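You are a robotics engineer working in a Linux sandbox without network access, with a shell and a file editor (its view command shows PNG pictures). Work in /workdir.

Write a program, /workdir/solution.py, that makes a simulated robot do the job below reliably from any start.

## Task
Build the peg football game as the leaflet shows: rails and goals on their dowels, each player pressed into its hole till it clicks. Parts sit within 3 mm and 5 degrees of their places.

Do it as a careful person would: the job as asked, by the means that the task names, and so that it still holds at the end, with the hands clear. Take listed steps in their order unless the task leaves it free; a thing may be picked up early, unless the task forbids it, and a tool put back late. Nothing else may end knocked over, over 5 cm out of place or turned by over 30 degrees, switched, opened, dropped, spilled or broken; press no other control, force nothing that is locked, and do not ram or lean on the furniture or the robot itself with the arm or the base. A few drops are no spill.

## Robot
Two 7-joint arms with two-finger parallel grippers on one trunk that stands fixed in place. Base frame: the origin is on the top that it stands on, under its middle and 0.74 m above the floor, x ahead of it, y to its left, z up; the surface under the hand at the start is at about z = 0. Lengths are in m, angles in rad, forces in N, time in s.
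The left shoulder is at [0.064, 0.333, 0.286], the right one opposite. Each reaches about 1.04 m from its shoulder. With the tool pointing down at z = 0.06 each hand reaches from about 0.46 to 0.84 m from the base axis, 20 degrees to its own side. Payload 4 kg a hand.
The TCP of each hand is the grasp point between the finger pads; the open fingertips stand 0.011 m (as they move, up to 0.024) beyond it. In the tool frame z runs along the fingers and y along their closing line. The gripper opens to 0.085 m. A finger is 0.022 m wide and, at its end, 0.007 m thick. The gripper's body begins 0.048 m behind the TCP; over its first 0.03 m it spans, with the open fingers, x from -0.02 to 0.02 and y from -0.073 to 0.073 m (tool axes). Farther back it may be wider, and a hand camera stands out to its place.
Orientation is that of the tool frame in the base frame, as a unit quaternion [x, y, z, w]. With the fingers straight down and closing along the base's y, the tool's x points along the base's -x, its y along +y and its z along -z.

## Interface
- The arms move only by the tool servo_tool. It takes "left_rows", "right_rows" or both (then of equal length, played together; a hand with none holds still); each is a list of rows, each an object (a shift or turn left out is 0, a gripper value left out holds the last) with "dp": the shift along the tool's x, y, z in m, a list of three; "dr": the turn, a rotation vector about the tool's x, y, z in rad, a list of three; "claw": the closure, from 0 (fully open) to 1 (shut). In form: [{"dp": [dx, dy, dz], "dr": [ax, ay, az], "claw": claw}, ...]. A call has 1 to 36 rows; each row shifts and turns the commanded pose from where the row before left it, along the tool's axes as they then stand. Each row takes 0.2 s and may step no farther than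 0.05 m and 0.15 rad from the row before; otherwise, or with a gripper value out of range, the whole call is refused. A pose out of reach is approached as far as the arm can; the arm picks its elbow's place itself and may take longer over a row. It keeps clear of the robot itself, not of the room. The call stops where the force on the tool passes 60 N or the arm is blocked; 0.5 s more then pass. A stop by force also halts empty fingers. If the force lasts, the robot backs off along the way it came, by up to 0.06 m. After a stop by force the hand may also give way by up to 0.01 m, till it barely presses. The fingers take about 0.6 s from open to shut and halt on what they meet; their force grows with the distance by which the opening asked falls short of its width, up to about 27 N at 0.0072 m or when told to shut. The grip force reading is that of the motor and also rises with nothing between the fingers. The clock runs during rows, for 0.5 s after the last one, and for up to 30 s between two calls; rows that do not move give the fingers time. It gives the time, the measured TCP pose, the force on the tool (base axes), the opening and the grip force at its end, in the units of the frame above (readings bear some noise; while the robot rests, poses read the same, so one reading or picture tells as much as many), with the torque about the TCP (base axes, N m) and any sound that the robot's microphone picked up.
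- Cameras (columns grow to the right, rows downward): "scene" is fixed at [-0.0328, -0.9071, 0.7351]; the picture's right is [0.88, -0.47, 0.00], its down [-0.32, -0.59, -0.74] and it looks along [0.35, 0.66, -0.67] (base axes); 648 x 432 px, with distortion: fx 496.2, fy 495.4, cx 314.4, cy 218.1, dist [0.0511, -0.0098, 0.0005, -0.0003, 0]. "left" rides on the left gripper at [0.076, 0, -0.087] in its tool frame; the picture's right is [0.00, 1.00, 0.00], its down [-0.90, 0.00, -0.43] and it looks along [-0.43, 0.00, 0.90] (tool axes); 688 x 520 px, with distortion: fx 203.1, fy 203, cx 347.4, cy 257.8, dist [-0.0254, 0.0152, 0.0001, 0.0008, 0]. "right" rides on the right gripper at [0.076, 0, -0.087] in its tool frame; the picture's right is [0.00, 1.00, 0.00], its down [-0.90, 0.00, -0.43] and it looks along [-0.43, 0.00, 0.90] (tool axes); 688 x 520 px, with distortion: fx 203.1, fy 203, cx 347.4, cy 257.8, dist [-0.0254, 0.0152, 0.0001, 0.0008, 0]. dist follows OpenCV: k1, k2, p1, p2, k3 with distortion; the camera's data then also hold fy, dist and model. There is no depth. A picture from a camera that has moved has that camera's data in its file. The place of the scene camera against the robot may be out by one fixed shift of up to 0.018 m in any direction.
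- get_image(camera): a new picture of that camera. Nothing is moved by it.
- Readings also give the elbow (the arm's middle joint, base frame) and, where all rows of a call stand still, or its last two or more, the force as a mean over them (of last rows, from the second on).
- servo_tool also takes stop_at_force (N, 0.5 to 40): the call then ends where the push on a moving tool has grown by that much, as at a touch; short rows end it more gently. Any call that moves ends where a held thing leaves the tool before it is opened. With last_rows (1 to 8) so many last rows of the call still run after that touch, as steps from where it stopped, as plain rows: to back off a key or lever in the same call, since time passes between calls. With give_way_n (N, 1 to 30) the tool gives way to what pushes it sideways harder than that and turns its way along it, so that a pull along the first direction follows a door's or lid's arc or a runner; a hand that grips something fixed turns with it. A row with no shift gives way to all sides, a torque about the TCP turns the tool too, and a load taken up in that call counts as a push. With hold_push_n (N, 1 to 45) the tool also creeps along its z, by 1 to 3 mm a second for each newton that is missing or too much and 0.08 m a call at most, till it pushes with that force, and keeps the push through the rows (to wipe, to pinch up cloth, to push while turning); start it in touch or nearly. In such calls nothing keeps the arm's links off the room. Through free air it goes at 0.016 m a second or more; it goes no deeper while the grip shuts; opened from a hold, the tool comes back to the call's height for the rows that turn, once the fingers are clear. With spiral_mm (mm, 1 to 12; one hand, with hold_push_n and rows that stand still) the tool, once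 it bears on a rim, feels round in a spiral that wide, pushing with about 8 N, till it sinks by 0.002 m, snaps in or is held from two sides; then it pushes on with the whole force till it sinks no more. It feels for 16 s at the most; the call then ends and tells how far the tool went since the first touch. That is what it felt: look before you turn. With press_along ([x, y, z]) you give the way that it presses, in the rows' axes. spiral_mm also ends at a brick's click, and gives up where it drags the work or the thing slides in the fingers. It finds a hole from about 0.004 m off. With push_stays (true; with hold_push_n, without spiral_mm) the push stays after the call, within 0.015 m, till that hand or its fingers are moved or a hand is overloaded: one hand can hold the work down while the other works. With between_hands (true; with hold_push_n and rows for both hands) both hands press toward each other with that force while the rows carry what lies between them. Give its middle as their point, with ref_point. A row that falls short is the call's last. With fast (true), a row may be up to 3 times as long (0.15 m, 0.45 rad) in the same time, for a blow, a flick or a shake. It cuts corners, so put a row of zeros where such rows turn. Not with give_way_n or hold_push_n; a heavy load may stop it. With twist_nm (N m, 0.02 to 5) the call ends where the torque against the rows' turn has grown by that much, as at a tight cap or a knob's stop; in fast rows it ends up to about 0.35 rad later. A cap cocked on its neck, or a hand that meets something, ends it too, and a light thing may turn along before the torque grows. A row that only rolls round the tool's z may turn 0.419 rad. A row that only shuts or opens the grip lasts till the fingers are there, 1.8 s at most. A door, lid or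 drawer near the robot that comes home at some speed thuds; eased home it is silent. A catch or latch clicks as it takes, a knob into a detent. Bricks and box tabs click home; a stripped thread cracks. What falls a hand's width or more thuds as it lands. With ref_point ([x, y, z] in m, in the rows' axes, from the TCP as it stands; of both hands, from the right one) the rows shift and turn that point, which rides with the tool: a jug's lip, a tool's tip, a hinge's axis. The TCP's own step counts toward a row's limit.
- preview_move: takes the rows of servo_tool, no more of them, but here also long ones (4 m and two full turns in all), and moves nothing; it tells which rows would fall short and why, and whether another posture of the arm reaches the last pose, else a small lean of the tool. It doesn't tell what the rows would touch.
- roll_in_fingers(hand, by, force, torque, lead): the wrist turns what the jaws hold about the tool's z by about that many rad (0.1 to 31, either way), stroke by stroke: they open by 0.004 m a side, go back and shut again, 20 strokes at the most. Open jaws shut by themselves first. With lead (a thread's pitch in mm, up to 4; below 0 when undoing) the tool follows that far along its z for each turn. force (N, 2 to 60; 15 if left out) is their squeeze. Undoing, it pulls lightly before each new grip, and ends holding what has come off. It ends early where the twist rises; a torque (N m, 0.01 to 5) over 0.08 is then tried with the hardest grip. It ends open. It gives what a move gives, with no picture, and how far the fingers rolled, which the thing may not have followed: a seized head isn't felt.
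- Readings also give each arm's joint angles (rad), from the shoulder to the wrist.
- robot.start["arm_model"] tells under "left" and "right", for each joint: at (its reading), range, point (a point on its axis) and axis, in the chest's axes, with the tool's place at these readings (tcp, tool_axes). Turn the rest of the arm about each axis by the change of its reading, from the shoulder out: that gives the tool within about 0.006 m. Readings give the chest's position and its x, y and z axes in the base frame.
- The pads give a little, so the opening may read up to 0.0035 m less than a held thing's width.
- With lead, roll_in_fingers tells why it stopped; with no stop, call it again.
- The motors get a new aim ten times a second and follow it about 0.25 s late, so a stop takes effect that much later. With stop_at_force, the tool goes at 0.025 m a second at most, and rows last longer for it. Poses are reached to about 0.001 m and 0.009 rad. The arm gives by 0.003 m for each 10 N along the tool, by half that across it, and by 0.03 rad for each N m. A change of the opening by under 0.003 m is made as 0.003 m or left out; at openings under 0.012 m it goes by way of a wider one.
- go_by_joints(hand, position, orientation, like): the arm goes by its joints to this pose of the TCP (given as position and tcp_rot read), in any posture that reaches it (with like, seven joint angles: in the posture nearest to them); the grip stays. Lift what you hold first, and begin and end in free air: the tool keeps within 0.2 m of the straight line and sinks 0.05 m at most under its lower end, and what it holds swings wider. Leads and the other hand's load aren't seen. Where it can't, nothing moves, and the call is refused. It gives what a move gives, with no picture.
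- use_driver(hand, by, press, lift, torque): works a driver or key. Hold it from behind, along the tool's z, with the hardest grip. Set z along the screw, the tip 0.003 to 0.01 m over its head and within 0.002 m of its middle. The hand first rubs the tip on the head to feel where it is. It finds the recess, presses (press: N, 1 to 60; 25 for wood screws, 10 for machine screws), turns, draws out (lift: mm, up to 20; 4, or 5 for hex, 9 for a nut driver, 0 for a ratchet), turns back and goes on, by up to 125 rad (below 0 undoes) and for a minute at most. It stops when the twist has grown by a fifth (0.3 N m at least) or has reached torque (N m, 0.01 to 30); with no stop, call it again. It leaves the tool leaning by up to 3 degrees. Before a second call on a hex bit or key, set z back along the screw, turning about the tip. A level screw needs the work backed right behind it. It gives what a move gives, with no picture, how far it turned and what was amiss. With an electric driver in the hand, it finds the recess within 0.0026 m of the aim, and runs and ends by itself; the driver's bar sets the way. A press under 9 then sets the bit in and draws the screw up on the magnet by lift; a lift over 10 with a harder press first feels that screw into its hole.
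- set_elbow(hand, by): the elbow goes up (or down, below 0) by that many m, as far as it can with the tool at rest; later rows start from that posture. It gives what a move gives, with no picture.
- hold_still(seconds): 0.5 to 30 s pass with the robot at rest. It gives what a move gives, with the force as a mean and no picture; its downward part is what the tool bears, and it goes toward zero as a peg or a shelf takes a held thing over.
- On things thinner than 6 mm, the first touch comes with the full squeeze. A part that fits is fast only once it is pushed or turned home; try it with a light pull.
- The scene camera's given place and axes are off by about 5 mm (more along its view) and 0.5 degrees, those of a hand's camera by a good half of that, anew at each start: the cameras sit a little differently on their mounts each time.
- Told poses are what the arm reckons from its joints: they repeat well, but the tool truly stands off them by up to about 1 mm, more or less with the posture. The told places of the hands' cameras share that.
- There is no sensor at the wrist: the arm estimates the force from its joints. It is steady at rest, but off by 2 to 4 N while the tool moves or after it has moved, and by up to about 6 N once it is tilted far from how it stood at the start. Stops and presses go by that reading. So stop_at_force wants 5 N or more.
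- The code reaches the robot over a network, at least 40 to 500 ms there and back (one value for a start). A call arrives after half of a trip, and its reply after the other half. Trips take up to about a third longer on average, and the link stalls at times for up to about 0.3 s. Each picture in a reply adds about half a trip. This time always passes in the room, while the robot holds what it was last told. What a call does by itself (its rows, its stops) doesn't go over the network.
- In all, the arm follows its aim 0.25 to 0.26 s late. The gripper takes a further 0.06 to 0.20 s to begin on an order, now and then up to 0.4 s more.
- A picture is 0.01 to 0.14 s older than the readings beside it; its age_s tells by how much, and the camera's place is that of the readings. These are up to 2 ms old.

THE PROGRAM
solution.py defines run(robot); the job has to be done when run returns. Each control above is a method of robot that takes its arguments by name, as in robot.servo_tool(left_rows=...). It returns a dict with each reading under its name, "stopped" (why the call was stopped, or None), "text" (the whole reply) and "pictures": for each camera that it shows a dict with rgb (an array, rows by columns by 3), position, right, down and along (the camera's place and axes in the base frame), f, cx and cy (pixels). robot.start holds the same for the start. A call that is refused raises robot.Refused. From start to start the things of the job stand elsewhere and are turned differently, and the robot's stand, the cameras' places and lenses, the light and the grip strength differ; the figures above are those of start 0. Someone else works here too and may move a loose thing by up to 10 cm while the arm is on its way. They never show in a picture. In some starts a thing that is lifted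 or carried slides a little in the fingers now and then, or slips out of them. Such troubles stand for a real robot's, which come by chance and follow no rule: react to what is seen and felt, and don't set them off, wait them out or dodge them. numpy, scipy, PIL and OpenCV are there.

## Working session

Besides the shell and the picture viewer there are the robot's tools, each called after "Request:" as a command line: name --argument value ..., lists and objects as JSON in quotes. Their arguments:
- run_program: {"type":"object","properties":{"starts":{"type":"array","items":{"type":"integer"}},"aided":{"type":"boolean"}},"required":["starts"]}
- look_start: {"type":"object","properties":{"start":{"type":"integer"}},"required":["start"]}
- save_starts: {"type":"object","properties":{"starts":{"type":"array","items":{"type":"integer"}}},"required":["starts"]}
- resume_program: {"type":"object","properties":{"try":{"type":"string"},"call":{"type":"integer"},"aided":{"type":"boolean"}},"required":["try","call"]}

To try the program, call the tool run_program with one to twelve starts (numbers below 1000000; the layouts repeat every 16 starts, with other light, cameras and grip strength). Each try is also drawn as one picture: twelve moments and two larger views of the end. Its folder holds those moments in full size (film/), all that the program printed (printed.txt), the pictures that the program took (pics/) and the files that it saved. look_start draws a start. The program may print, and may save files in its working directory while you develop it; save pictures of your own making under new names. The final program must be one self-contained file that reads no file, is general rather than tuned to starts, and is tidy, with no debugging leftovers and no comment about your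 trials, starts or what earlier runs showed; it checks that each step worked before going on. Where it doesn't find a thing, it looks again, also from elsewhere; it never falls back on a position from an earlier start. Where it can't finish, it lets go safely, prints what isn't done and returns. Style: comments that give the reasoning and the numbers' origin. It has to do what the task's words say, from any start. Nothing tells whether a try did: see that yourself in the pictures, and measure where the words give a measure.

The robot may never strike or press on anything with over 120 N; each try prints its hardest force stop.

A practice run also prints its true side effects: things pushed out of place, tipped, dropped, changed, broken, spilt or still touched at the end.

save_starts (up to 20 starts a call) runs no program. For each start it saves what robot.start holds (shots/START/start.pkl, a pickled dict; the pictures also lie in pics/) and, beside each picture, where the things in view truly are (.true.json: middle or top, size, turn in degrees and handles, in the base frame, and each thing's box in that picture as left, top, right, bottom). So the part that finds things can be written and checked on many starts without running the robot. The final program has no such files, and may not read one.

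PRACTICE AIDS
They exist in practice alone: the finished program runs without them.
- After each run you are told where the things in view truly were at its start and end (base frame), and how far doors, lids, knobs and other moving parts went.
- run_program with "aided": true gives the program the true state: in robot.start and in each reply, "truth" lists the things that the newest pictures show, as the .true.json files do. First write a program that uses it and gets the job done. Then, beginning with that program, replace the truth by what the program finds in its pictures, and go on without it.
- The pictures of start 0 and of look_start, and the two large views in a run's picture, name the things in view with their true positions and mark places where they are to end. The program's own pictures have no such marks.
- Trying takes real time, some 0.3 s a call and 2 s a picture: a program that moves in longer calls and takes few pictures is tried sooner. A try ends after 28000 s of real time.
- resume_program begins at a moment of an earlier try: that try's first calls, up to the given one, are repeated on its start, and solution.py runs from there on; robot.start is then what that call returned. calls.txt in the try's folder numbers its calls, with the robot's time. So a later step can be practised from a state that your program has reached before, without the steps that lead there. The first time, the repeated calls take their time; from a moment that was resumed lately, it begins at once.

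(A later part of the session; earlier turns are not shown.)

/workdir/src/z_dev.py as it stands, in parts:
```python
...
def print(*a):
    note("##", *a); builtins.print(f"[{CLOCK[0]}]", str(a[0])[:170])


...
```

```bash
cd /workdir && cp -r runs/017_* keep/ && cat > nt.py <<'E'
import sys,re,glob
run=sys.argv[1]; a=int(sys.argv[2]) if len(sys.argv)>2 else 0; z=int(sys.argv[3]) if len(sys.argv)>3 else 10**9
full=len(sys.argv)>2
d=(glob.glob(f'keep/{run}')+glob.glob(f'runs/{run}'))[0]; last=None
for l in open(d+'/notes.txt'):
    m=re.match(r'\[(\d+) \d+s p(\d+)\] (.*)',l)
    if not m or not a<=int(m[1])<=z: continue
    t=m[3].replace(' mm on the board','')
    if not full and not (t.startswith(('##','fallen','DROP','forgot','offered','short','stopped')) or t.startswith('plan') and ('to place' not in t or re.search(r'tilts \[ ?[3-9]\d',t))): continue
    if t==last: continue
    last=t; print(f'{m[1]} p{m[2]}',re.sub(r' +',' ',t)[:230])
E
python3 nt.py 017_start0; echo; python3 nt.py 017_start1 | head -70
```

```text
67 p18 ## the red player at (-65, 55): PRACTICE DROP
67 p18 DROPPED red player [ 223.2 -520.4 125.5]
77 p21 forgot red player [ 202.48 -476.31 15.24] [0.48 0.43 0.22]
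77 p21 forgot red player [ 250.96 -597.09 15.03] [0.22 0.51 0.25]
77 p21 fallen? red player 0.85 170 [ 259.43 -588.22 15.38] 160 1
77 p21 fallen? red player 0.89 201 [ 98.26 -564.95 8.6 ] 70 91
77 p21 fallen? red player 0.75 201 [ 204.74 -483.22 15.71] 114 1
121 p27 plan the red player at (-45, 0) right 8.42 [ 98.26 -564.95 8.6 ] grip ((0, 0, 10), 15, False) 0.028 tilts [36. 55.] headings [-20. -67.] to ('stop', array([375.13, -72.54, 32.38]), 0)
182 p39 ## the red player at (-65, -55): PRACTICE DROP
182 p39 DROPPED red player [ 377.3 -111. 126.9]
192 p42 fallen? red player 0.67 201 [367.82 -96.37 31.56] 13 91
201 p45 forgot red player [ 196.2 -436.07 15.37] [0.31 0.34 0.28]
201 p45 fallen? red player 0.84 170 [ 205.16 -430.97 14.46] 80 1
201 p45 fallen? red player
210 p48 fallen? red player 0.4 201 [ 301.37 -345.85 11.68] 166 1
219 p51 fallen? red player 0.46 201 [ 300.18 -350.52 8.79] 80 1
228 p54 fallen? red player 0.91 201 [371.46 -95.86 29.2 ] 21 90
255 p59 plan the red player at (20, -55) right 7.35 [371.46 -95.86 29.69] grip ((0, 0, 10), 15, False) 0.028 tilts [45. 45.] headings [-69. 53.] to ('stop', array([236.19, -91.6 , 32.04]), 0)
336 p76 ## the blue player at (105, 0): PRACTICE DROP
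336 p76 DROPPED blue player [ 326.4 -372.5 127.3]
346 p79 fallen? blue player 0.69 201 [ 261.42 -394.14 9.41] 79 90
469 p102 ## the blue player at (-20, 55): PRACTICE DROP
469 p102 DROPPED blue player [ 268.7 -417.2 126.9]
479 p105 fallen? blue player 0.92 201 [ 291.99 -425.56 22.59] 77 90
480 p105 plan the blue player at (-20, 55) right 10.67 [ 291.99 -425.56 22.63] grip ((0, 0, 4), 15, False) 0.028 tilts [35. 55.] headings [-13. -52.] to ('stop', array([375.19, -72.53, 32.13]), 0)
527 p114 ## the blue player at (-20, -55): no grip reaches both the part and its place
571 p123 ## the goal at (137.5, 0): PRACTICE DROP
571 p123 DROPPED goal [ 395.1 -373.6 125. ]
581 p126 fallen? goal 0.91 469 [ 383.69 -412.83 13.85] -176 75
581 p126 ## the goal at (137.5, 0): no grip reaches both the part and its place
632 p136 ## the end rail at (158, 0): PRACTICE DROP
632 p136 DROPPED end rail [302.1 -49.4 125.2]
642 p139 fallen? end rail 0.63 406 [330.86 126.01 9.42] 180 63
651 p142 fallen? end rail 0.7 351 [327.32 139.79 16.96] 0 85
660 p145 fallen? end rail 0.86 354 [327.85 140.78 16.89] 0 88
661 p145 plan the end rail at (158, 0) right 5.14 [327.85 140.78 16.89] grip ((0, 0, 10), 20, False) 0.034 tilts [ 2. 45.] headings [ -0. 180.] to ('hand', array([360., 0., 170.]), 45)
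679 p152 ## the end rail at (158, 0): the end rail moved
688 p155 fallen? end rail 0.61 353 [331.46 142.01 15.96] -1 101
697 p158 fallen? end rail 0.58 230 [346.76 161.5 32.03] -1 8
706 p161 fallen? end rail 0.64 352 [332.08 141.08 17.42] 0 93
715 p164 fallen? end rail 0.81 352 [332.62 142.43 19.62] 0 104
716 p164 plan the end rail at (158, 0) right 6.71 [332.51 123.04 14.69] grip ((-60, 0, 10), 20, False) 0.034 tilts [14. 45.] headings [-0. -0.] to ('hand', array([360., 0., 170.]), 45)
720 p165 ## the end rail at (158, 0): the end rail is not where it was
729 p168 fallen? end rail 0.66 351 [331.51 122.16 11.2 ] -179 79
738 p171 fallen? end rail 0.82 352 [327.8 189.36 18.17] 0 95
739 p171 plan the end rail at (158, 0) right 5.39 [327.71 169.45 16.29] grip ((0, 0, 10), 20, False) 0.034 tilts [ 5. 45.] headings [-0. -0.] to ('hand', array([360., 0., 170.]), 45)
749 p174 ## the end rail at (158, 0): the end rail moved
758 p177 fallen? end rail 0.73 357 [319.55 118.52 4.12] 180 103
767 p180 fallen? end rail 0.83 360 [328.3 141.03 16.38] 0 88
768 p180 plan the end rail at (158, 0) right 7.75 [328.3 141.03 16.38] grip ((60, 0, 10), 20, False) 0.034 tilts [ 2. 45.] headings [ -0. 180.] to ('hand', array([360., 0., 170.]), 45)
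780 p183 ## the end rail at (158, 0): the end rail is not between the fingers
789 p186 fallen? end rail 0.63 351 [331.03 118.65 11.74] -180 80
798 p189 fallen? end rail 0.87 352 [328.51 136.12 5.54] 0 59
799 p189 plan the end rail at (158, 0) right 6.26 [329.54 130.38 4.8 ] grip ((30, 0, 13), 14, True) 0.028 tilts [22. 22.] headings [ -0. -30.] to ('stop', array([ 234.53, -484.45, 15. ]), 0)
818 p194 ## the end rail at (158, 0): no grip reaches both the part and its place
834 p198 ## the side rail at (0, -103): PRACTICE DROP
834 p198 DROPPED side rail [ 310.4 -428.3 125.3]
844 p201 fallen? side rail 0.96 431 [ 283.16 -460.65 15.41] 168 1

70 p18 ## the red player at (-65, 55): PRACTICE DROP
70 p18 DROPPED red player [ 370.1 -184. 123.7]
80 p21 fallen? red player 0.96 201 [ 374.01 -236.42 30.45] 40 90
81 p21 plan the red player at (-65, 55) right 7.77 [ 374.01 -236.42 30.45] grip ((0, 0, 10), 15, False) 0.028 tilts [45. 45.] headings [130. 54.] to ('stop', array([258.93, -70.64, 32.37]), 0)
244 p49 ## the red player at (65, 55): PRACTICE DROP
244 p49 DROPPED red player [ 262.9 -400.2 125.1]
254 p52 fallen? red player 0.85 201 [ 236.76 -397.45 8.59] 78 90
256 p52 plan the red player at (65, 55) left 15.45 [ 236.76 -397.45 8.59] grip ((0, -5, 11.5), 42.9, False) 0.052000000000000005 tilts [20. 20.] headings [-102. -66.] to ('stop', array([ 408.53, -207.43, 30.05]), 90)
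276 p59 ## the red player at (65, 55): the red player is not between the fingers
286 p62 fallen? red player 0.88 201 [ 226.94 -398.9 7.13] 83 90
288 p62 plan the red player at (65, 55) left 15.45 [ 226.94 -398.9 7.46] grip ((0, -5, 11.5), 42.9, False) 0.052000000000000005 tilts [20. 20.] headings [-97. -66.] to ('stop', array([ 410.24, -207.61, 29.49]), 90)
299 p65 ## the red player at (65, 55): the red player is not between the fingers
309 p68 fallen? red player 0.79 201 [ 220.88 -400.05 8. ] 95 89
311 p68 plan the red player at (65, 55) left 15.43 [ 220.88 -400.05 8. ] grip ((0, 0, 11.5), 42.9, False) 0.052000000000000005 tilts [20. 20.] headings [-85. -66.] to ('stop', array([ 410.24, -207.61, 29.49]), 90)
314 p69 ## the red player at (65, 55): the red player has too little room for this grip
315 p69 plan the red player at (65, 55) left 18.74 [ 222.41 -401.3 8. ] grip ((0, -5, 11.5), 42.9, False) 0.052000000000000005 tilts [20. 20.] headings [-90. -66.] to ('stop', array([ 410.24, -207.61, 29.49]), 90)
334 p73 plan the red player at (65, 55) left 7.24 [ 410.24 -207.61 29.49] grip ((0, 0, 10), 15, False) 0.028 tilts [45. 45.] headings [24. 54.] to ('stop', array([258.21, -71.35, 31.99]), 0)
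440 p91 ## the blue player at (65, -55): PRACTICE DROP
440 p91 DROPPED blue player [ 299.8 -394.2 125.4]
451 p94 forgot blue player [ 259.75 -534.08 15.35] [0.37 0.57]
451 p94 fallen? blue player 0.89 201 [ 258.48 -538.11 16.62] 75 1
451 p94 fallen? blue player 0.79 201 [ 284.62 -376.05 8.16] 98 90
555 p114 ## the blue player at (-20, -55): no grip reaches both the part and its place
600 p122 ## the goal at (137.5, 0): PRACTICE DROP
600 p122 DROPPED goal [ 387.8 -451.8 124. ]
610 p125 fallen? goal 0.85 459 [ 398.89 -467.03 18.94] -101 96
611 p125 plan the goal at (137.5, 0) right 12.53 [ 398.89 -467.03 18.94] grip ((0, 0, 26), 64, False) 0.08 tilts [41. 55.] headings [-101. -60.] to ('stop', array([ 233.94, -534.18, 15. ]), 0)
619 p128 ## the goal at (137.5, 0): the goal moved
628 p131 fallen? goal 0.81 463 [ 398.96 -466.69 17.36] -101 93
629 p131 plan the goal at (137.5, 0) right 14.85 [ 398.96 -466.69 17.36] grip ((0, 0, 26), 64, False) 0.08 tilts [38. 55.] headings [-101. -60.] to ('stop', array([ 233.94, -534.18, 15. ]), 0)
726 p150 ## the end rail at (158, 0): PRACTICE DROP
726 p150 DROPPED end rail [ 374.9 -140.8 125. ]
736 p153 fallen? end rail 0.85 344 [316.9 -93.48 52.55] 168 97
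737 p153 plan the end rail at (158, 0) right 7.05 [319. -73.76 49.98] grip ((60, 0, 10), 20, False) 0.034 tilts [ 9. 45.] headings [ -6. 180.] to ('hand', array([360., 0., 170.]), 45)
755 p158 offered [ 0.75 0.32 -0.27] [-0.02 0.17 -0.25] 0.84 108
764 p158 stopped the pose is out of reach None time_s: 1073.1
764 p158 ## the end rail at (158, 0): the left hand was stopped: the pose is out of reach
765 p158 stopped the pose is out of reach None time_s: 1074.1
765 p158 ## the end rail at (158, 0): the left hand was stopped: the pose is out of reach
766 p158 stopped the pose is out of reach None time_s: 1074.9
766 p158 ## the end rail at (158, 0): the left hand was stopped: the pose is out of reach
767 p158 stopped the pose is out of reach None time_s: 1075.7
767 p158 ## the end rail at (158, 0): the left hand was stopped: the pose is out of reach
768 p158 stopped the pose is out of reach None time_s: 1076.5
768 p158 ## the end rail at (158, 0): the left hand was stopped: the pose is out of reach
769 p158 stopped the pose is out of reach None time_s: 1077.3
769 p158 ## the end rail at (158, 0): the left hand was stopped: the pose is out of reach
770 p158 stopped the pose is out of reach None time_s: 1078.1
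770 p158 ## the end rail at (158, 0): the left hand was stopped: the pose is out of reach
771 p158 stopped the pose is out of reach None time_s: 1078.9
771 p158 ## the end rail at (158, 0): the left hand was stopped: the pose is out of reach
772 p158 stopped the pose is out of reach None time_s: 1079.7
772 p158 ## the end rail at (158, 0): the left hand was stopped: the pose is out of reach
773 p158 stopped the pose is out of reach None time_s: 1080.5
773 p158 ## the side rail at (0, -103): the left hand was stopped: the pose is out of reach
774 p158 stopped the pose is out of reach None time_s: 1081.3
774 p158 ## the side rail at (0, -103): the left hand was stopped: the pose is out of reach
775 p158 stopped the pose is out of reach None time_s: 1082.2
775 p158 ## the side rail at (0, -103): the left hand was stopped: the pose is out of reach
776 p158 stopped the pose is out of reach None time_s: 1083.0
776 p158 ## the side rail at (0, -103): the left hand was stopped: the pose is out of reach
777 p158 stopped the pose is out of reach None time_s: 1083.8
777 p158 ## the side rail at (0, -103): the left hand was stopped: the pose is out of reach
778 p158 stopped the pose is out of reach None time_s: 1084.6
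778 p158 ## the side rail at (0, -103): the left hand was stopped: the pose is out of reach
779 p158 stopped the pose is out of reach None time_s: 1085.4
779 p158 ## the side rail at (0, -103): the left hand was stopped: the pose is out of reach
780 p158 stopped the pose is out of reach None time_s: 1086.2
780 p158 ## the side rail at (0, -103): the left hand was stopped: the pose is out of reach
781 p158 stopped the pose is out of reach None time_s: 1087.0
```

```bash
cd /workdir && ls && wc -l src/* && ls runs keep && cat build.py nt.py lg.py
```

```text
ba1.py
ba2.py
ba3.py
base.py
build.py
cache
cam.py
cases.py
col.py
e1.py
e2.py
e3.py
e4.py
ed.py
ev.py
exp.py
ff.py
g1.py
keep
kin.py
lg.py
log.py
nt.py
pics
pl.py
pm.py
rp.py
runs
shots
slip.py
solution.py
src
src_v2
src_v3
src_v4
st.py
start0
t1.py
t10.py
t11.py
t12.py
t13.py
t14.py
t2.py
t3.py
t4.py
t5.py
t6.py
t7.py
t8.py
t9.py
t_find.py
t_kin.py
t_plan.py
tr.py
truth.py
v
x1.py
x2.py
x3.py
   156 src/a_head.py
   213 src/b_view.py
   181 src/c_shapes.py
   215 src/d_find.py
   212 src/e_arm.py
   128 src/f_plan.py
   245 src/g_scene.py
   630 src/h_job.py
    74 src/z_dev.py
  2054 total
keep:
011_start18
011_start19
011_start21
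011_start23
011_start25
011_start27
011_start28
011_start30
015_start40
015_start41
015_start43
015_start45
015_start46
015_start47
015_start48
016_start0
016_start1
016_start10
016_start11
016_start13
016_start2
016_start3
016_start4
016_start5
016_start6
016_start7
016_start9
017_start0
017_start1
017_start12
017_start2
017_start3
017_start5
017_start7
017_start9

runs:
002_start0
003_start0
004_start0
005_start0
006_start0
007_start0
008_start0
009_start0
010_start17
010_start26
011_start18
011_start19
011_start21
011_start23
011_start25
011_start27
011_start28
011_start30
012_start19
013_start18
014_start0
014_start18
014_start23
014_start25
014_start32
014_start33
014_start34
014_start35
014_start36
014_start37
014_start38
014_start39
015_start40
015_start41
015_start42
015_start43
015_start44
015_start45
015_start46
015_start47
015_start48
015_start49
015_start50
015_start51
016_start0
016_start1
016_start10
016_start11
016_start13
016_start2
016_start3
016_start4
016_start5
016_start6
016_start7
016_start9
017_start0
017_start1
017_start12
017_start2
017_start3
017_start5
017_start7
017_start9
import glob,sys
final='final' in sys.argv
out=''
for f in sorted(glob.glob('src/*.py')):
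    if final and 'z_dev' in f: continue
    for l in open(f):
        if final and l.rstrip().endswith('#DEV'): continue
        out+=l
drops=[a[6:] for a in sys.argv if a.startswith('drops=')]
out=out.replace('__DROPS__',drops[0] if drops else '[]')
open('solution.py','w').write(out); compile(out,'solution.py','exec'); print(len(out.splitlines()),'lines')
import sys,re,glob
run=sys.argv[1]; a=int(sys.argv[2]) if len(sys.argv)>2 else 0; z=int(sys.argv[3]) if len(sys.argv)>3 else 10**9
full=len(sys.argv)>2
d=(glob.glob(f'keep/{run}')+glob.glob(f'runs/{run}'))[0]; last=None
for l in open(d+'/notes.txt'):
    m=re.match(r'\[(\d+) \d+s p(\d+)\] (.*)',l)
    if not m or not a<=int(m[1])<=z: continue
    t=m[3].replace(' mm on the board','')
    if not full and not (t.startswith(('##','fallen','DROP','forgot','offered','short','stopped')) or t.startswith('plan') and ('to place' not in t or re.search(r'tilts \[ ?[3-9]\d',t))): continue
    if t==last: continue
    last=t; print(f'{m[1]} p{m[2]}',re.sub(r' +',' ',t)[:230])
import pickle,sys,glob,numpy as np
np.set_printoptions(suppress=True,precision=3,linewidth=220)
d=(glob.glob(f'runs/{sys.argv[1]}')+glob.glob(f'runs/{sys.argv[1]}*'))[0]; L=pickle.load(open(d+'/log.pkl','rb'))
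for i in range(int(sys.argv[2]),min(int(sys.argv[3])+1,len(L))):
    n,k,r=L[i]
    h='left' if ('left_rows' in k or k.get('camera')=='left' or k.get('hand')=='left') else 'right'
    if n=='servo_tool': print(i,h[0],len(k[h+'_rows']),{a:b for a,b in k.items() if 'rows' not in a},r['time_s'],np.array(r[h+'_position']),'F',r[h+'_contact_force'],'gap',r[h+'_finger_gap'],np.array(r[h+'_joint angles']),r.get('heard') or '',(r['stopped'] or '')[:80], r['text'][:int(sys.argv[4])] if len(sys.argv)>4 else '')
    else: print(i,n,r['text'][:150].replace('\n',' ') if n!='get_image' else '')
```

```bash
cd /workdir && cat src/a_head.py src/b_view.py src/c_shapes.py
```

```text
"""Builds the peg football game: red players, blue players, goals, end rails, side rails.

Every part goes through the same cycle: find it with a hand camera, pick the hand and grip that
reach both the part and its place, measure part and board in one picture just over the place,
feel it in, press it home and look whether it sits. Lengths are in m, angles in rad, forces in N.
"""
import collections
import itertools

import cv2
import numpy as np
from scipy.optimize import least_squares
from scipy.spatial.transform import Rotation

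MM = 0.001
UP = np.array([0.0, 0.0, 1.0])
DOWN = np.diag([1.0, -1.0, -1.0, 1.0])             # turns a frame so that its z points down

# ------------------------------------------------------------------------------------------------
# The game. Sizes are measured on close pictures of the parts. The board's frame lies in the middle
# of its top, x toward the blue end.
# ------------------------------------------------------------------------------------------------
BOARD_HALF = np.array([165, 110]) * MM
BOARD_TOP = 22 * MM                                # over the table
TRAY_FLOOR = 4 * MM
RACK_TOP = 15 * MM                                 # the block in which the players stand
RACK_RIM = 17 * MM                                 # it reaches this far beyond the outer ones
PITCH_HALF = np.array([147.6, 92.7]) * MM          # middles of the white lines
BOX_FRONT, BOX_HALF, CIRCLE = 88 * MM, 49.2 * MM, 27.3 * MM
ENGAGE = 10 * MM                                   # length of a player's peg and of a dowel

# The leaflet's steps 2 to 6 in their order, places as in its view from above: part, x and y in mm,
# turn. A goal's own x points to its net, which faces away from the pitch.
STEPS = [
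    ("red player", [(-105, 0, 0), (-65, 55, 0), (-45, 0, 0), (-65, -55, 0), (20, -55, 0), (65, 55, 0)]),
    ("blue player", [(105, 0, 0), (65, -55, 0), (45, 0, 0), (20, 55, 0), (-20, 55, 0), (-20, -55, 0)]),
    ("goal", [(-137.5, 0, np.pi), (137.5, 0, 0)]),
    ("end rail", [(-158, 0, np.pi / 2), (158, 0, np.pi / 2)]),
    ("side rail", [(0, -103, 0), (0, 103, 0)]),
]

# ------------------------------------------------------------------------------------------------
# The hand (from the robot's data sheet; the fingertips' reach from touching the board)
# ------------------------------------------------------------------------------------------------
FULL_GAP = 85.2 * MM
FINGER_HALF = 11 * MM


def tip_reach(gap):
    """How far the fingertips stand beyond the TCP: the linkage draws them back as they open."""
    return np.interp(gap / MM, [0, 15, 32, 50, 65, 76, 85], [22.8, 22.8, 22.0, 20.1, 17.1, 14.0, 10.0]) * MM


def hand_boxes(gap):
    """The hand as boxes (low and high corner, tool axes): the body, the camera, and each finger's
    pad, backing and linkage. The fingers' sizes are read off their outline in the hand's picture."""
    g, tip = gap / 2, tip_reach(gap)
    boxes = [((-0.022, -0.075, -0.08), (0.022, 0.075, -0.046))]
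    for inner, outer, half, back, front in ((-0.0004, 0.009, 0.0118, -0.02, tip + 0.0007),
                                            (0.003, 0.017, 0.012, -0.02, tip - 0.01),
                                            (-0.002, 0.045, 0.02, -0.05, tip - 0.036)):
        boxes += [((-half, g + inner, back), (half, g + outer, front)),
                  ((-half, -g - outer, back), (half, -g - inner, front))]
    return np.array(boxes)


class Trouble(Exception):
    """A step did not work out; the caller looks again and starts it anew."""


# ------------------------------------------------------------------------------------------------
# Poses are 4 x 4 matrices
# ------------------------------------------------------------------------------------------------
def pose(p=(0, 0, 0), turn=(0, 0, 0)):
    T = np.eye(4)
    T[:3, :3] = Rotation.from_rotvec(turn).as_matrix()
    T[:3, 3] = p
    return T


def flat(x, y, z, yaw=0.0):
    return pose((x, y, z), (0, 0, yaw))


def hand_at(p, heading, lean=0.0):
    """The tool at p, pointing down, its camera toward `heading`; `lean` lowers the camera's side."""
    return flat(*p, heading) @ pose(turn=(0, lean, 0)) @ DOWN


def about(point, move):
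    """A move whose turn is about a point."""
    return pose(point) @ move @ pose(-np.asarray(point))


def inv(T):
    return np.linalg.inv(T)


def apply(T, points):
    return np.asarray(points) @ T[:3, :3].T + T[:3, 3]


def apply_each(poses, points):
    return points @ poses[:, :3, :3].transpose(0, 2, 1) + poses[:, None, :3, 3]


def shifted(T, by):
    return pose(by) @ T


def turn_of(T):
    return Rotation.from_matrix(T[:3, :3]).as_rotvec()


def yaw_of(T):
    return np.arctan2(T[1, 0] - T[0, 1], T[0, 0] + T[1, 1])


def tilt_of(T):
    return np.arccos(np.clip(T[2, 2], -1, 1))


def upright(T):
    return T[..., 2, 2] > 0.7


def levelled(T, up):
    """A pose turned by the least angle that makes one of its own directions point up."""
    now = T[:3, :3] @ up
    return about(T[:3, 3], pose(turn=unit(np.cross(now, UP)) * np.arccos(np.clip(now[2], -1, 1)))) @ T


def wrap(angle):
    return (angle + np.pi) % (2 * np.pi) - np.pi


def norm(v):
    return np.linalg.norm(v, axis=-1)


def dot(a, b):
    return (a * b).sum(-1)


def unit(v):
    return v / np.maximum(norm(v), 1e-12)[..., None]


def ramp(v, lo, hi):
    return np.clip((v - lo) / (hi - lo), 0, 1)


def steps(low, high, step):
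    return np.arange(low, high + step / 2, step)


# ------------------------------------------------------------------------------------------------
# Pictures
# ------------------------------------------------------------------------------------------------
def behind_boxes(eye, points, boxes):
    """Which points are hidden from the eye by one of the boxes (each a low and a high corner)."""
    step = eye - points
    step = np.where(np.abs(step) < 1e-9, 1e-9, step)
    hidden = np.zeros(points.shape[:-1], bool)
    for lo, hi in boxes:
        a, b = (np.asarray(lo) - points) / step, (np.asarray(hi) - points) / step
        hidden |= np.maximum(np.minimum(a, b).max(-1), 0) < np.minimum(np.maximum(a, b).min(-1), 1)
    return hidden


class View:
    """A picture with its camera. `mount` corrects the told camera pose; `tool` and `gap` tell where
    the fingers hide the scene."""

    def __init__(self, picture, mount=np.eye(4), tool=None, gap=FULL_GAP):
        self.rgb = np.asarray(picture["rgb"], np.float32)
        u, _, vt = np.linalg.svd(np.array([picture["right"], picture["down"], picture["along"]]).T)
        self.told = pose(picture["position"])
        self.told[:3, :3] = u @ vt
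        self.T = self.told @ mount
        self.focal = np.array([picture["f"], picture.get("fy", picture["f"])])
        self.centre = np.array([picture["cx"], picture["cy"]])
        self.dist = np.array(picture.get("dist", np.zeros(5)), float)
        self.tool, self.gap = tool, gap
        self.maps = {}

    @property
    def eye(self):
        return self.T[:3, 3]

    def project(self, points, camera=None):
        T = self.T if camera is None else camera
        q = (points - T[:3, 3]) @ T[:3, :3]
        depth = np.maximum(q[..., 2], 1e-3)
        x, y = np.clip(q[..., 0] / depth, -3, 3), np.clip(q[..., 1] / depth, -3, 3)
        r = x * x + y * y
        k1, k2, p1, p2, k3 = self.dist
        g = 1 + r * (k1 + r * (k2 + r * k3))
        bent = np.stack([x * g + 2 * p1 * x * y + p2 * (r + 2 * x * x),
                         y * g + p1 * (r + 2 * y * y) + 2 * p2 * x * y], -1)
        return bent * self.focal + self.centre

    def on_level(self, uv, z):
        """Where the ray of a pixel meets the level z."""
        bent = ((np.asarray(uv, float) - self.centre) / self.focal).reshape(1, 1, 2)
        ray = self.T[:3, :3] @ np.append(cv2.undistortPoints(bent, np.eye(3), self.dist).ravel(), 1)
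        return self.eye + ray * (z - self.eye[2]) / min(ray[2], -1e-3)

    def sees(self, points):
        uv = self.project(points)
        seen = np.all((uv > 4) & (uv < np.array(self.rgb.shape[1::-1]) - 5), -1)
        seen &= (points - self.eye) @ self.T[:3, 2] > 0.02
        if self.tool is None:
            return seen
        to_tool = inv(self.tool)
        return seen & ~behind_boxes(apply(to_tool, self.eye), apply(to_tool, points), hand_boxes(self.gap))

    def contour(self, shape, T):
        """The points of a shape's contour that are in sight, and its directions there, in its own frame."""
        points, along = shape.contour(apply(inv(T), self.eye), T[2, :3])
        seen = self.sees(apply(T, points))
        return points[seen], along[seen]

    def sample(self, image, uv, how=cv2.INTER_LINEAR):
        grid = uv.reshape(-1, uv.shape[-2], 2).astype(np.float32)
        values = cv2.remap(image, grid[..., 0], grid[..., 1], how, borderMode=cv2.BORDER_REPLICATE)
        return values.reshape(uv.shape[:-1] + image.shape[2:])

    def across(self, points, along):
        """Pixels of points on a contour, and the contour's normals in the picture."""
        uv = self.project(points)
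        t = unit(self.project(points + 1e-4 * along) - uv)
        return uv, np.stack([-t[..., 1], t[..., 0]], -1)

    def colour(self, name):
        """How well each pixel fits a colour, 0 to 1. Log ratios of the channels hardly change with
        light and shade. The limits lie between the materials' (log R/G, log B/G): red (1.0, -0.2),
        blue (-0.3, 0.5), green (-0.6, -0.6), white (0, 0), wood (0.2, -0.25), orange (0.5, -0.7),
        teal (-0.4, 0). The rails' brown is wood that is redder than the table, except in a glare."""
        if name not in self.maps:
            soft = cv2.GaussianBlur(self.rgb, (0, 0), 0.7)
            log = np.log(soft + 8)
            r, b = log[..., 0] - log[..., 1], log[..., 2] - log[..., 1]
            if name == "red":
                fits = ramp(r + b, 0.15, 0.45) * ramp(r, 0.35, 0.55)
            elif name == "blue":
                fits = ramp(b, 0.12, 0.3) * ramp(b - r, 0.15, 0.35)
            elif name == "green":
                fits = ramp(-r, 0.15, 0.35) * ramp(-b, 0.2, 0.4)
            elif name == "white":
                fits = ramp(np.hypot(r, b + 0.03), 0.3, 0.17) * ramp(soft[..., 1], 60, 100)
            else:
                fits = ramp(r, 0.0, 0.12) * ramp(r - b, 1.1, 0.85) * ramp(r + b, 0.5, 0.3)
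            if name == "brown":
                table = np.median(np.append(r[(fits > 0.5) & (soft[..., 1] > 70)], 0.15))
                fits *= 0.3 + 0.7 * ramp(r - table, 0.03, 0.1)
            self.maps[name] = fits.astype(np.float32)
        return self.maps[name]

    def plan(self, middle, half, cell, z):
        """A square grid on the level z: its points, their pixels, and which of them are in sight."""
        s = np.arange(-half, half + cell / 2, cell)
        x, y = np.meshgrid(middle[0] + s, middle[1] + s)
        points = np.stack([x, y, np.full_like(x, z)], -1)
        return points, self.project(points), self.sees(points)


def peak_offsets(strength, s):
    """Place and height of each row's highest point, refined by a parabola; and whether it is a top."""
    i = strength[:, 1:-1].argmax(1) + 1
    a, b, c = (strength[np.arange(len(i)), i + k] for k in (-1, 0, 1))
    offset = s[i] + (s[1] - s[0]) * 0.5 * (a - c) / np.minimum(a - 2 * b + c, -1e-6)
    return offset, b, (b >= a) & (b >= c)


def find_edges(view, points, along, reach):
    """The strongest colour step within `reach` pixels across each contour point."""
    uv, n = view.across(points, along)
    s = np.arange(-reach - 0.75, reach + 0.8, 0.25)
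    line = uv[:, None] + s[:, None] * n[:, None]
    side = np.stack([-n[:, 1], n[:, 0]], -1)[:, None]
    profile = sum(view.sample(view.rgb, line + k * side, cv2.INTER_CUBIC) for k in (-0.8, 0, 0.8)) / 3
    profile = cv2.GaussianBlur(profile, (7, 1), 1.5)
    offset, height, top = peak_offsets(norm(profile[:, 4:] - profile[:, :-4]), s[2:-2])
    return top & (height > 5), uv + offset[:, None] * n, n


def find_lines(view, points, along, reach):
    """The middle of the white line within `reach` m across each point. White is the only colour of
    the pitch that is bright in its darkest channel; the lines are 2 mm wide."""
    if "darkest" not in view.maps:
        view.maps["darkest"] = view.rgb.min(2)
    side, flank, cell = np.cross(UP, along), 15, 0.2 * MM
    count = int(reach / cell) + flank
    s = np.arange(-count, count + 1) * cell
    uv = view.project(points[:, None] + s[:, None] * side[:, None])
    profile = cv2.GaussianBlur(view.sample(view.maps["darkest"], uv, cv2.INTER_CUBIC), (13, 1), 3)
    ridge = profile[:, flank:-flank] - np.maximum(profile[:, :-2 * flank], profile[:, 2 * flank:])
    rows, i = np.arange(len(points)), ridge.argmax(1)
    height = ridge[rows, i]
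    near = i[:, None] + flank + np.arange(-10, 11)
    crest = profile[rows[:, None], near]
    crest = np.maximum(crest - crest.max(1, keepdims=True) + 0.6 * height[:, None], 1e-9)
    offset = (s[near] * crest).sum(1) / crest.sum(1)
    uv, n = view.across(points + offset[:, None] * side, along)
    return (height > 14) & (i > 0) & (i < ridge.shape[1] - 1), uv, n


class Fit:
    """A fitted pose, how many contour points are in sight, and the share of them that bear it out."""

    def __init__(self, T, count, share):
        self.T, self.count, self.share = T, count, share


def fit(views, shape, start, spread, reaches=None):
    """Fits a shape's contour to the pictures. `spread` is how far each of the three shifts and three
    turns is trusted to lie from `start`, in level axes that follow the shape's x; 0 holds it fixed."""
    spread = np.maximum(np.asarray(spread, float), 1e-7)
    axes = flat(*start[:3, 3], np.arctan2(start[1, 0], start[0, 0]))
    within = inv(axes) @ start

    def at(x):
        return axes @ pose(x[:3], x[3:]) @ within

    x, agreed = np.zeros(6), np.zeros(0, bool)
    for reach in reaches or shape.reaches:
        T, found = at(x), []
        for view in views:
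            points, along = view.contour(shape, T)
            if len(points):
                found.append((view, points) + shape.measure(view, apply(T, points), along @ T[:3, :3].T, reach))
        if not found:
            return Fit(start, 0, 0.0)

        def misses(x):
            T = at(x)
            return np.concatenate([dot(view.project(apply(T, points)) - uv, n) for view, points, _, uv, n in found])

        good = np.concatenate([f[2] for f in found])
        for scale in (2.0, 1.0, 0.5, 0.5):
            # Cauchy weights shut out shadows and foreign edges. Neighbouring points err alike, so
            # each counts as if it were 1.5 px uncertain.
            r = misses(x)
            J = np.array([(misses(x + d) - r) / 1e-6 for d in np.eye(6) * 1e-6]).T
            w = good / (1 + (r / scale) ** 2) / 1.5 ** 2
            x -= np.linalg.solve(J.T @ (J * w[:, None]) + np.diag(spread ** -2), J.T @ (w * r) + x / spread ** 2)
        agreed = good & (np.abs(misses(x)) < 0.9)
    return Fit(at(x), len(agreed), agreed.mean())


def edge_scores(view, shape, poses, reach=1.0):
    """For poses near each other, how much of the shape's contour lies within `reach` pixels of a
    colour step, 0 to 1."""
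    points, along = view.contour(shape, poses[len(poses) // 2])
    if len(points) < 12:
        return np.zeros(len(poses))
    uv, n = view.across(apply_each(poses, points), along @ poses[:, :3, :3].transpose(0, 2, 1))
    a, b = view.sample(view.rgb, uv + reach * n), view.sample(view.rgb, uv - reach * n)
    return np.sqrt(ramp(norm(a - b) / (norm(a + b) / 2 + 40), 0.02, 0.4)).mean(1)


def seek(views, shape, poses, spread, tries=4):
    """The best of the fits that start from the most promising of many poses. A fit alone may lock
    on to the wrong one of two parallel edges."""
    poses = np.array(poses)
    scores = sum(edge_scores(view, shape, poses) for view in views)
    fits = [fit(views, shape, poses[i], spread, (2.0, 1.5)) for i in np.argsort(-scores)[:tries]]
    return max(fits, key=lambda f: f.share)


# ------------------------------------------------------------------------------------------------
# Shapes: contour points and their directions, given the eye and "up" in the shape's own frame
# ------------------------------------------------------------------------------------------------
def segment(a, b, spacing):
    """Points along a straight edge; they keep off its ends, where other edges meet it."""
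    a, b = np.array(a, float), np.array(b, float)
    n = max(2, int(norm(b - a) / spacing))
    return a + (b - a) * ((np.arange(n) + 1.0) / (n + 1))[:, None], np.tile(unit(b - a), (n, 1))


def arc(middle, radius, angles, e1=(1, 0, 0), e2=(0, 1, 0)):
    c, s = np.cos(angles)[:, None], np.sin(angles)[:, None]
    return np.asarray(middle) + radius * (c * e1 + s * e2), c * e2 - s * e1


def joined(pieces):
    return np.vstack([p[0] for p in pieces]), np.vstack([p[1] for p in pieces])


class Pitch:
    """The board's white lines."""
    reaches = (7 * MM, 3 * MM, 2 * MM)
    measure = staticmethod(find_lines)

    def __init__(self):
        (X, Y), pieces = PITCH_HALF, []
        for s in (-1, 1):
            for (x0, y0), (x1, y1) in (((-X, s * Y), (0, s * Y)), ((X, s * Y), (0, s * Y)),
                                       ((s * X, -Y), (s * X, Y)), ((0, s * CIRCLE), (0, s * Y)),
                                       ((s * BOX_FRONT, -BOX_HALF), (s * BOX_FRONT, BOX_HALF)),
                                       ((s * BOX_FRONT, BOX_HALF), (s * X, BOX_HALF)),
                                       ((s * BOX_FRONT, -BOX_HALF), (s * X, -BOX_HALF))):
                pieces.append(segment((x0, y0, 0), (x1, y1, 0), 5 * MM))
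        pieces.append(segment((0, -CIRCLE, 0), (0, CIRCLE, 0), 5 * MM))
        pieces.append(arc((0, 0, 0), CIRCLE, np.radians(np.r_[-75:76:10, 105:256:10])))
        self.points, self.along = joined(pieces)

    def contour(self, eye, up):
        return self.points, self.along


def rolled(degrees, z, yaw=0.0):
    """Poses of a part that is rolled about x, through the point z mm above its base."""
    return [pose(turn=(roll, 0, 0)) @ flat(0, 0, -z * MM, yaw) for roll in np.radians(degrees)]


class Player:
    """A turned figure. Its frame lies in the face that sits on the board; the peg is below.

    Every part has `joints` (the points that meet the board first), `tops` (where to press it),
    `turns` (that leave it the same), `balls` (x, y, z, radius; they stand for it as an obstacle) and
    a `lever` (about half its length). Two sightings less than `apart` from each other are of one part.

    A fallen part is found by its `marks`: strips that it shows from above, each with its size in
    mm, its colour and the ways the part may lie under it. A strip's ends may differ in height by
    `slope`. `patches` are points that show its colours, and `sure` is a share of the contour that
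    fits on shadows, prints and other things stay under.
    """
    sort, apart, lever, slope, sure = "player", 20 * MM, 20 * MM, 0, 0.68
    reaches = (3.5, 2.5, 1.5)
    measure = staticmethod(find_edges)
    radius, shorts, shoulder, head, head_radius = np.array([7.5, 8, 20.7, 27.3, 5.6]) * MM
    height = head + head_radius

    def __init__(self, colour):
        self.name, self.colour = colour + " player", colour
        self.joints = np.array([[0, 0, -ENGAGE]])
        self.tops = np.array([[0, 0, self.height]])
        self.turns = np.radians(np.arange(0, 360, 15))
        self.balls = np.array([[0, 0, -6, 4], [0, 0, 7, 7.5], [0, 0, 16, 7.5], [0, 0, 25.4, 7.5]]) * MM
        self.marks = [((15, 8), "white", rolled([-90, 90, -60, 60], 4)), ((14, 14), colour, rolled([0], 20))]

    def patches(self, T):
        if tilt_of(T) < 0.6:
            return [(self.colour, np.outer([15, 18, 21], MM * UP))]
        return [(self.colour, np.outer([12, 15, 18], MM * UP)), ("white", np.outer([3, 5], MM * UP))]

    def right_way_up(self, T):
        """Of the poses that look alike, the one for which the grips are made: its x points down."""
        return T @ flat(0, 0, 0, np.arctan2(-T[2, 1], -T[2, 0]))

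    def contour(self, eye, up):
        if np.hypot(eye[0], eye[1]) < 0.2 * eye[2]:
            return arc((0, 0, self.shoulder), self.radius, np.radians(np.arange(0, 360, 10)))
        facing = np.arctan2(eye[1], eye[0])
        front = facing + np.radians(np.arange(-60, 61, 12))
        pieces = [arc((0, 0, z), self.radius, front) for z in (0, self.shorts, self.shoulder)]
        for x, y, _ in arc((0, 0, 0), self.radius, facing + np.array([-1.5, 1.5]))[0]:
            pieces.append(segment((x, y, 0), (x, y, self.shoulder), 2.2 * MM))
        sight = unit(eye - self.head * UP)
        side = unit(np.cross(sight, UP + 1e-6))
        pieces.append(arc(self.head * UP, self.head_radius, np.radians(np.arange(0, 181, 12)),
                          side, np.cross(side, sight)))
        return joined(pieces)


class Blocks:
    """A part made of boxes, with two upright holes for dowels. Its frame lies in its underside."""
    reaches = (4, 2.5, 1.5)
    measure = staticmethod(find_edges)
    hole_radius = 3.35 * MM

    def __init__(self, boxes, holes, spacing):
        self.boxes = np.array(boxes, float) * MM
        self.holes = np.array(holes, float) * MM
        self.joints = self.holes * (1, 1, 0)
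        self.size = self.boxes[0, 1] - self.boxes[0, 0]
        self.height, self.lever = self.size[2], norm(self.joints[0])
        self.balls = np.array([(x, y, hi[2] - 4 * MM, 4 * MM) for lo, hi in self.boxes
                               for x in np.linspace(lo[0] + 4 * MM, hi[0] - 4 * MM, int((hi - lo)[0] / 0.012) + 1)
                               for y in np.linspace(lo[1] + 4 * MM, hi[1] - 4 * MM, int((hi - lo)[1] / 0.012) + 1)])
        pieces, faces = [], []
        for middles, side in ((self.holes, UP), (self.joints, -UP)):
            pieces += [arc(middle, self.hole_radius, np.radians(np.arange(0, 360, 30))) for middle in middles]
            faces += [side, side]
        for box in self.boxes:
            for face in itertools.product((-1, 0, 1), repeat=3):
                if face.count(0) == 1:
                    ends = np.where(face, np.where(np.array(face) > 0, box[1], box[0]), box)
                    pieces.append(segment(*ends, min(spacing, norm(ends[1] - ends[0]) / 5)))
                    faces.append(face)
        self.points, self.along = joined(pieces)
        self.faces = np.repeat(faces, [len(points) for points, _ in pieces], 0)

    def contour(self, eye, up):
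        # The edges of a face that lies on the ground drown in the contact shadow.
        seen = (self.faces * up).min(1) > -0.9
        seen &= ~behind_boxes(eye, self.points, self.boxes + np.array([[0.3], [-0.3]]) * MM)
        return self.points[seen], self.along[seen]


class Goal(Blocks):
    name, sort, colour, turns = "goal", "goal", "white", [0]
    apart, slope, sure = 20 * MM, 8 * MM, 0.72

    def __init__(self):
        super().__init__([((-11, -32, 0), (11, 32, 40)), ((-8, 31, 0), (8, 46, 8)), ((-8, -46, 0), (8, -31, 8))],
                         [(0, -39, 8), (0, 39, 8)], 3 * MM)
        self.tops = self.height * UP[None]
        self.marks = [((60, width), "white", rolled(range(0, 360, 20), 20, np.pi / 2)) for width in (24, 42)]

    def patches(self, T):
        return [("white", np.array(list(itertools.product((-7, 7), (-29, 29), (6, 34)))) * MM)]

    def right_way_up(self, T):
        return T


class Rail(Blocks):
    sort, colour, turns = "rail", "wood", [0, np.pi]
    apart, slope, sure = 13 * MM, 60 * MM, 0.8

    def __init__(self, name, end, hole):
        super().__init__([((-end, -7, 0), (end, 7, 20))], [(-hole, 0, 20), (hole, 0, 20)], 6 * MM)
        self.name, self.tops = name, self.holes
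        self.marks = [((2 * end - 20, width), "brown", rolled(range(0, 180, 20), 10)) for width in (14, 20)]

    def patches(self, T):
        return [("brown", np.array([(x * self.size[0], 0, 10 * MM) for x in np.linspace(-0.47, 0.47, 12)]))]

    def right_way_up(self, T):
        """Its holes go right through, so top and underside look alike."""
        return T @ pose(self.height * UP, (np.pi, 0, 0)) if T[2, 2] < 0 else T


def balls_of(shape, T):
    return np.column_stack([apply(T, shape.balls[:, :3]), shape.balls[:, 3]])


def spaces(a, b):
    """How far each of one set of balls is from the nearest of another."""
    return (norm(a[:, None, :3] - b[:, :3]) - a[:, None, 3] - b[:, 3]).min(1, initial=1.0)


PITCH = Pitch()
SHAPES = {shape.name: shape for shape in (Player("red"), Player("blue"), Goal(),
                                          Rail("end rail", 110, 75), Rail("side rail", 150.5, 110))}
```

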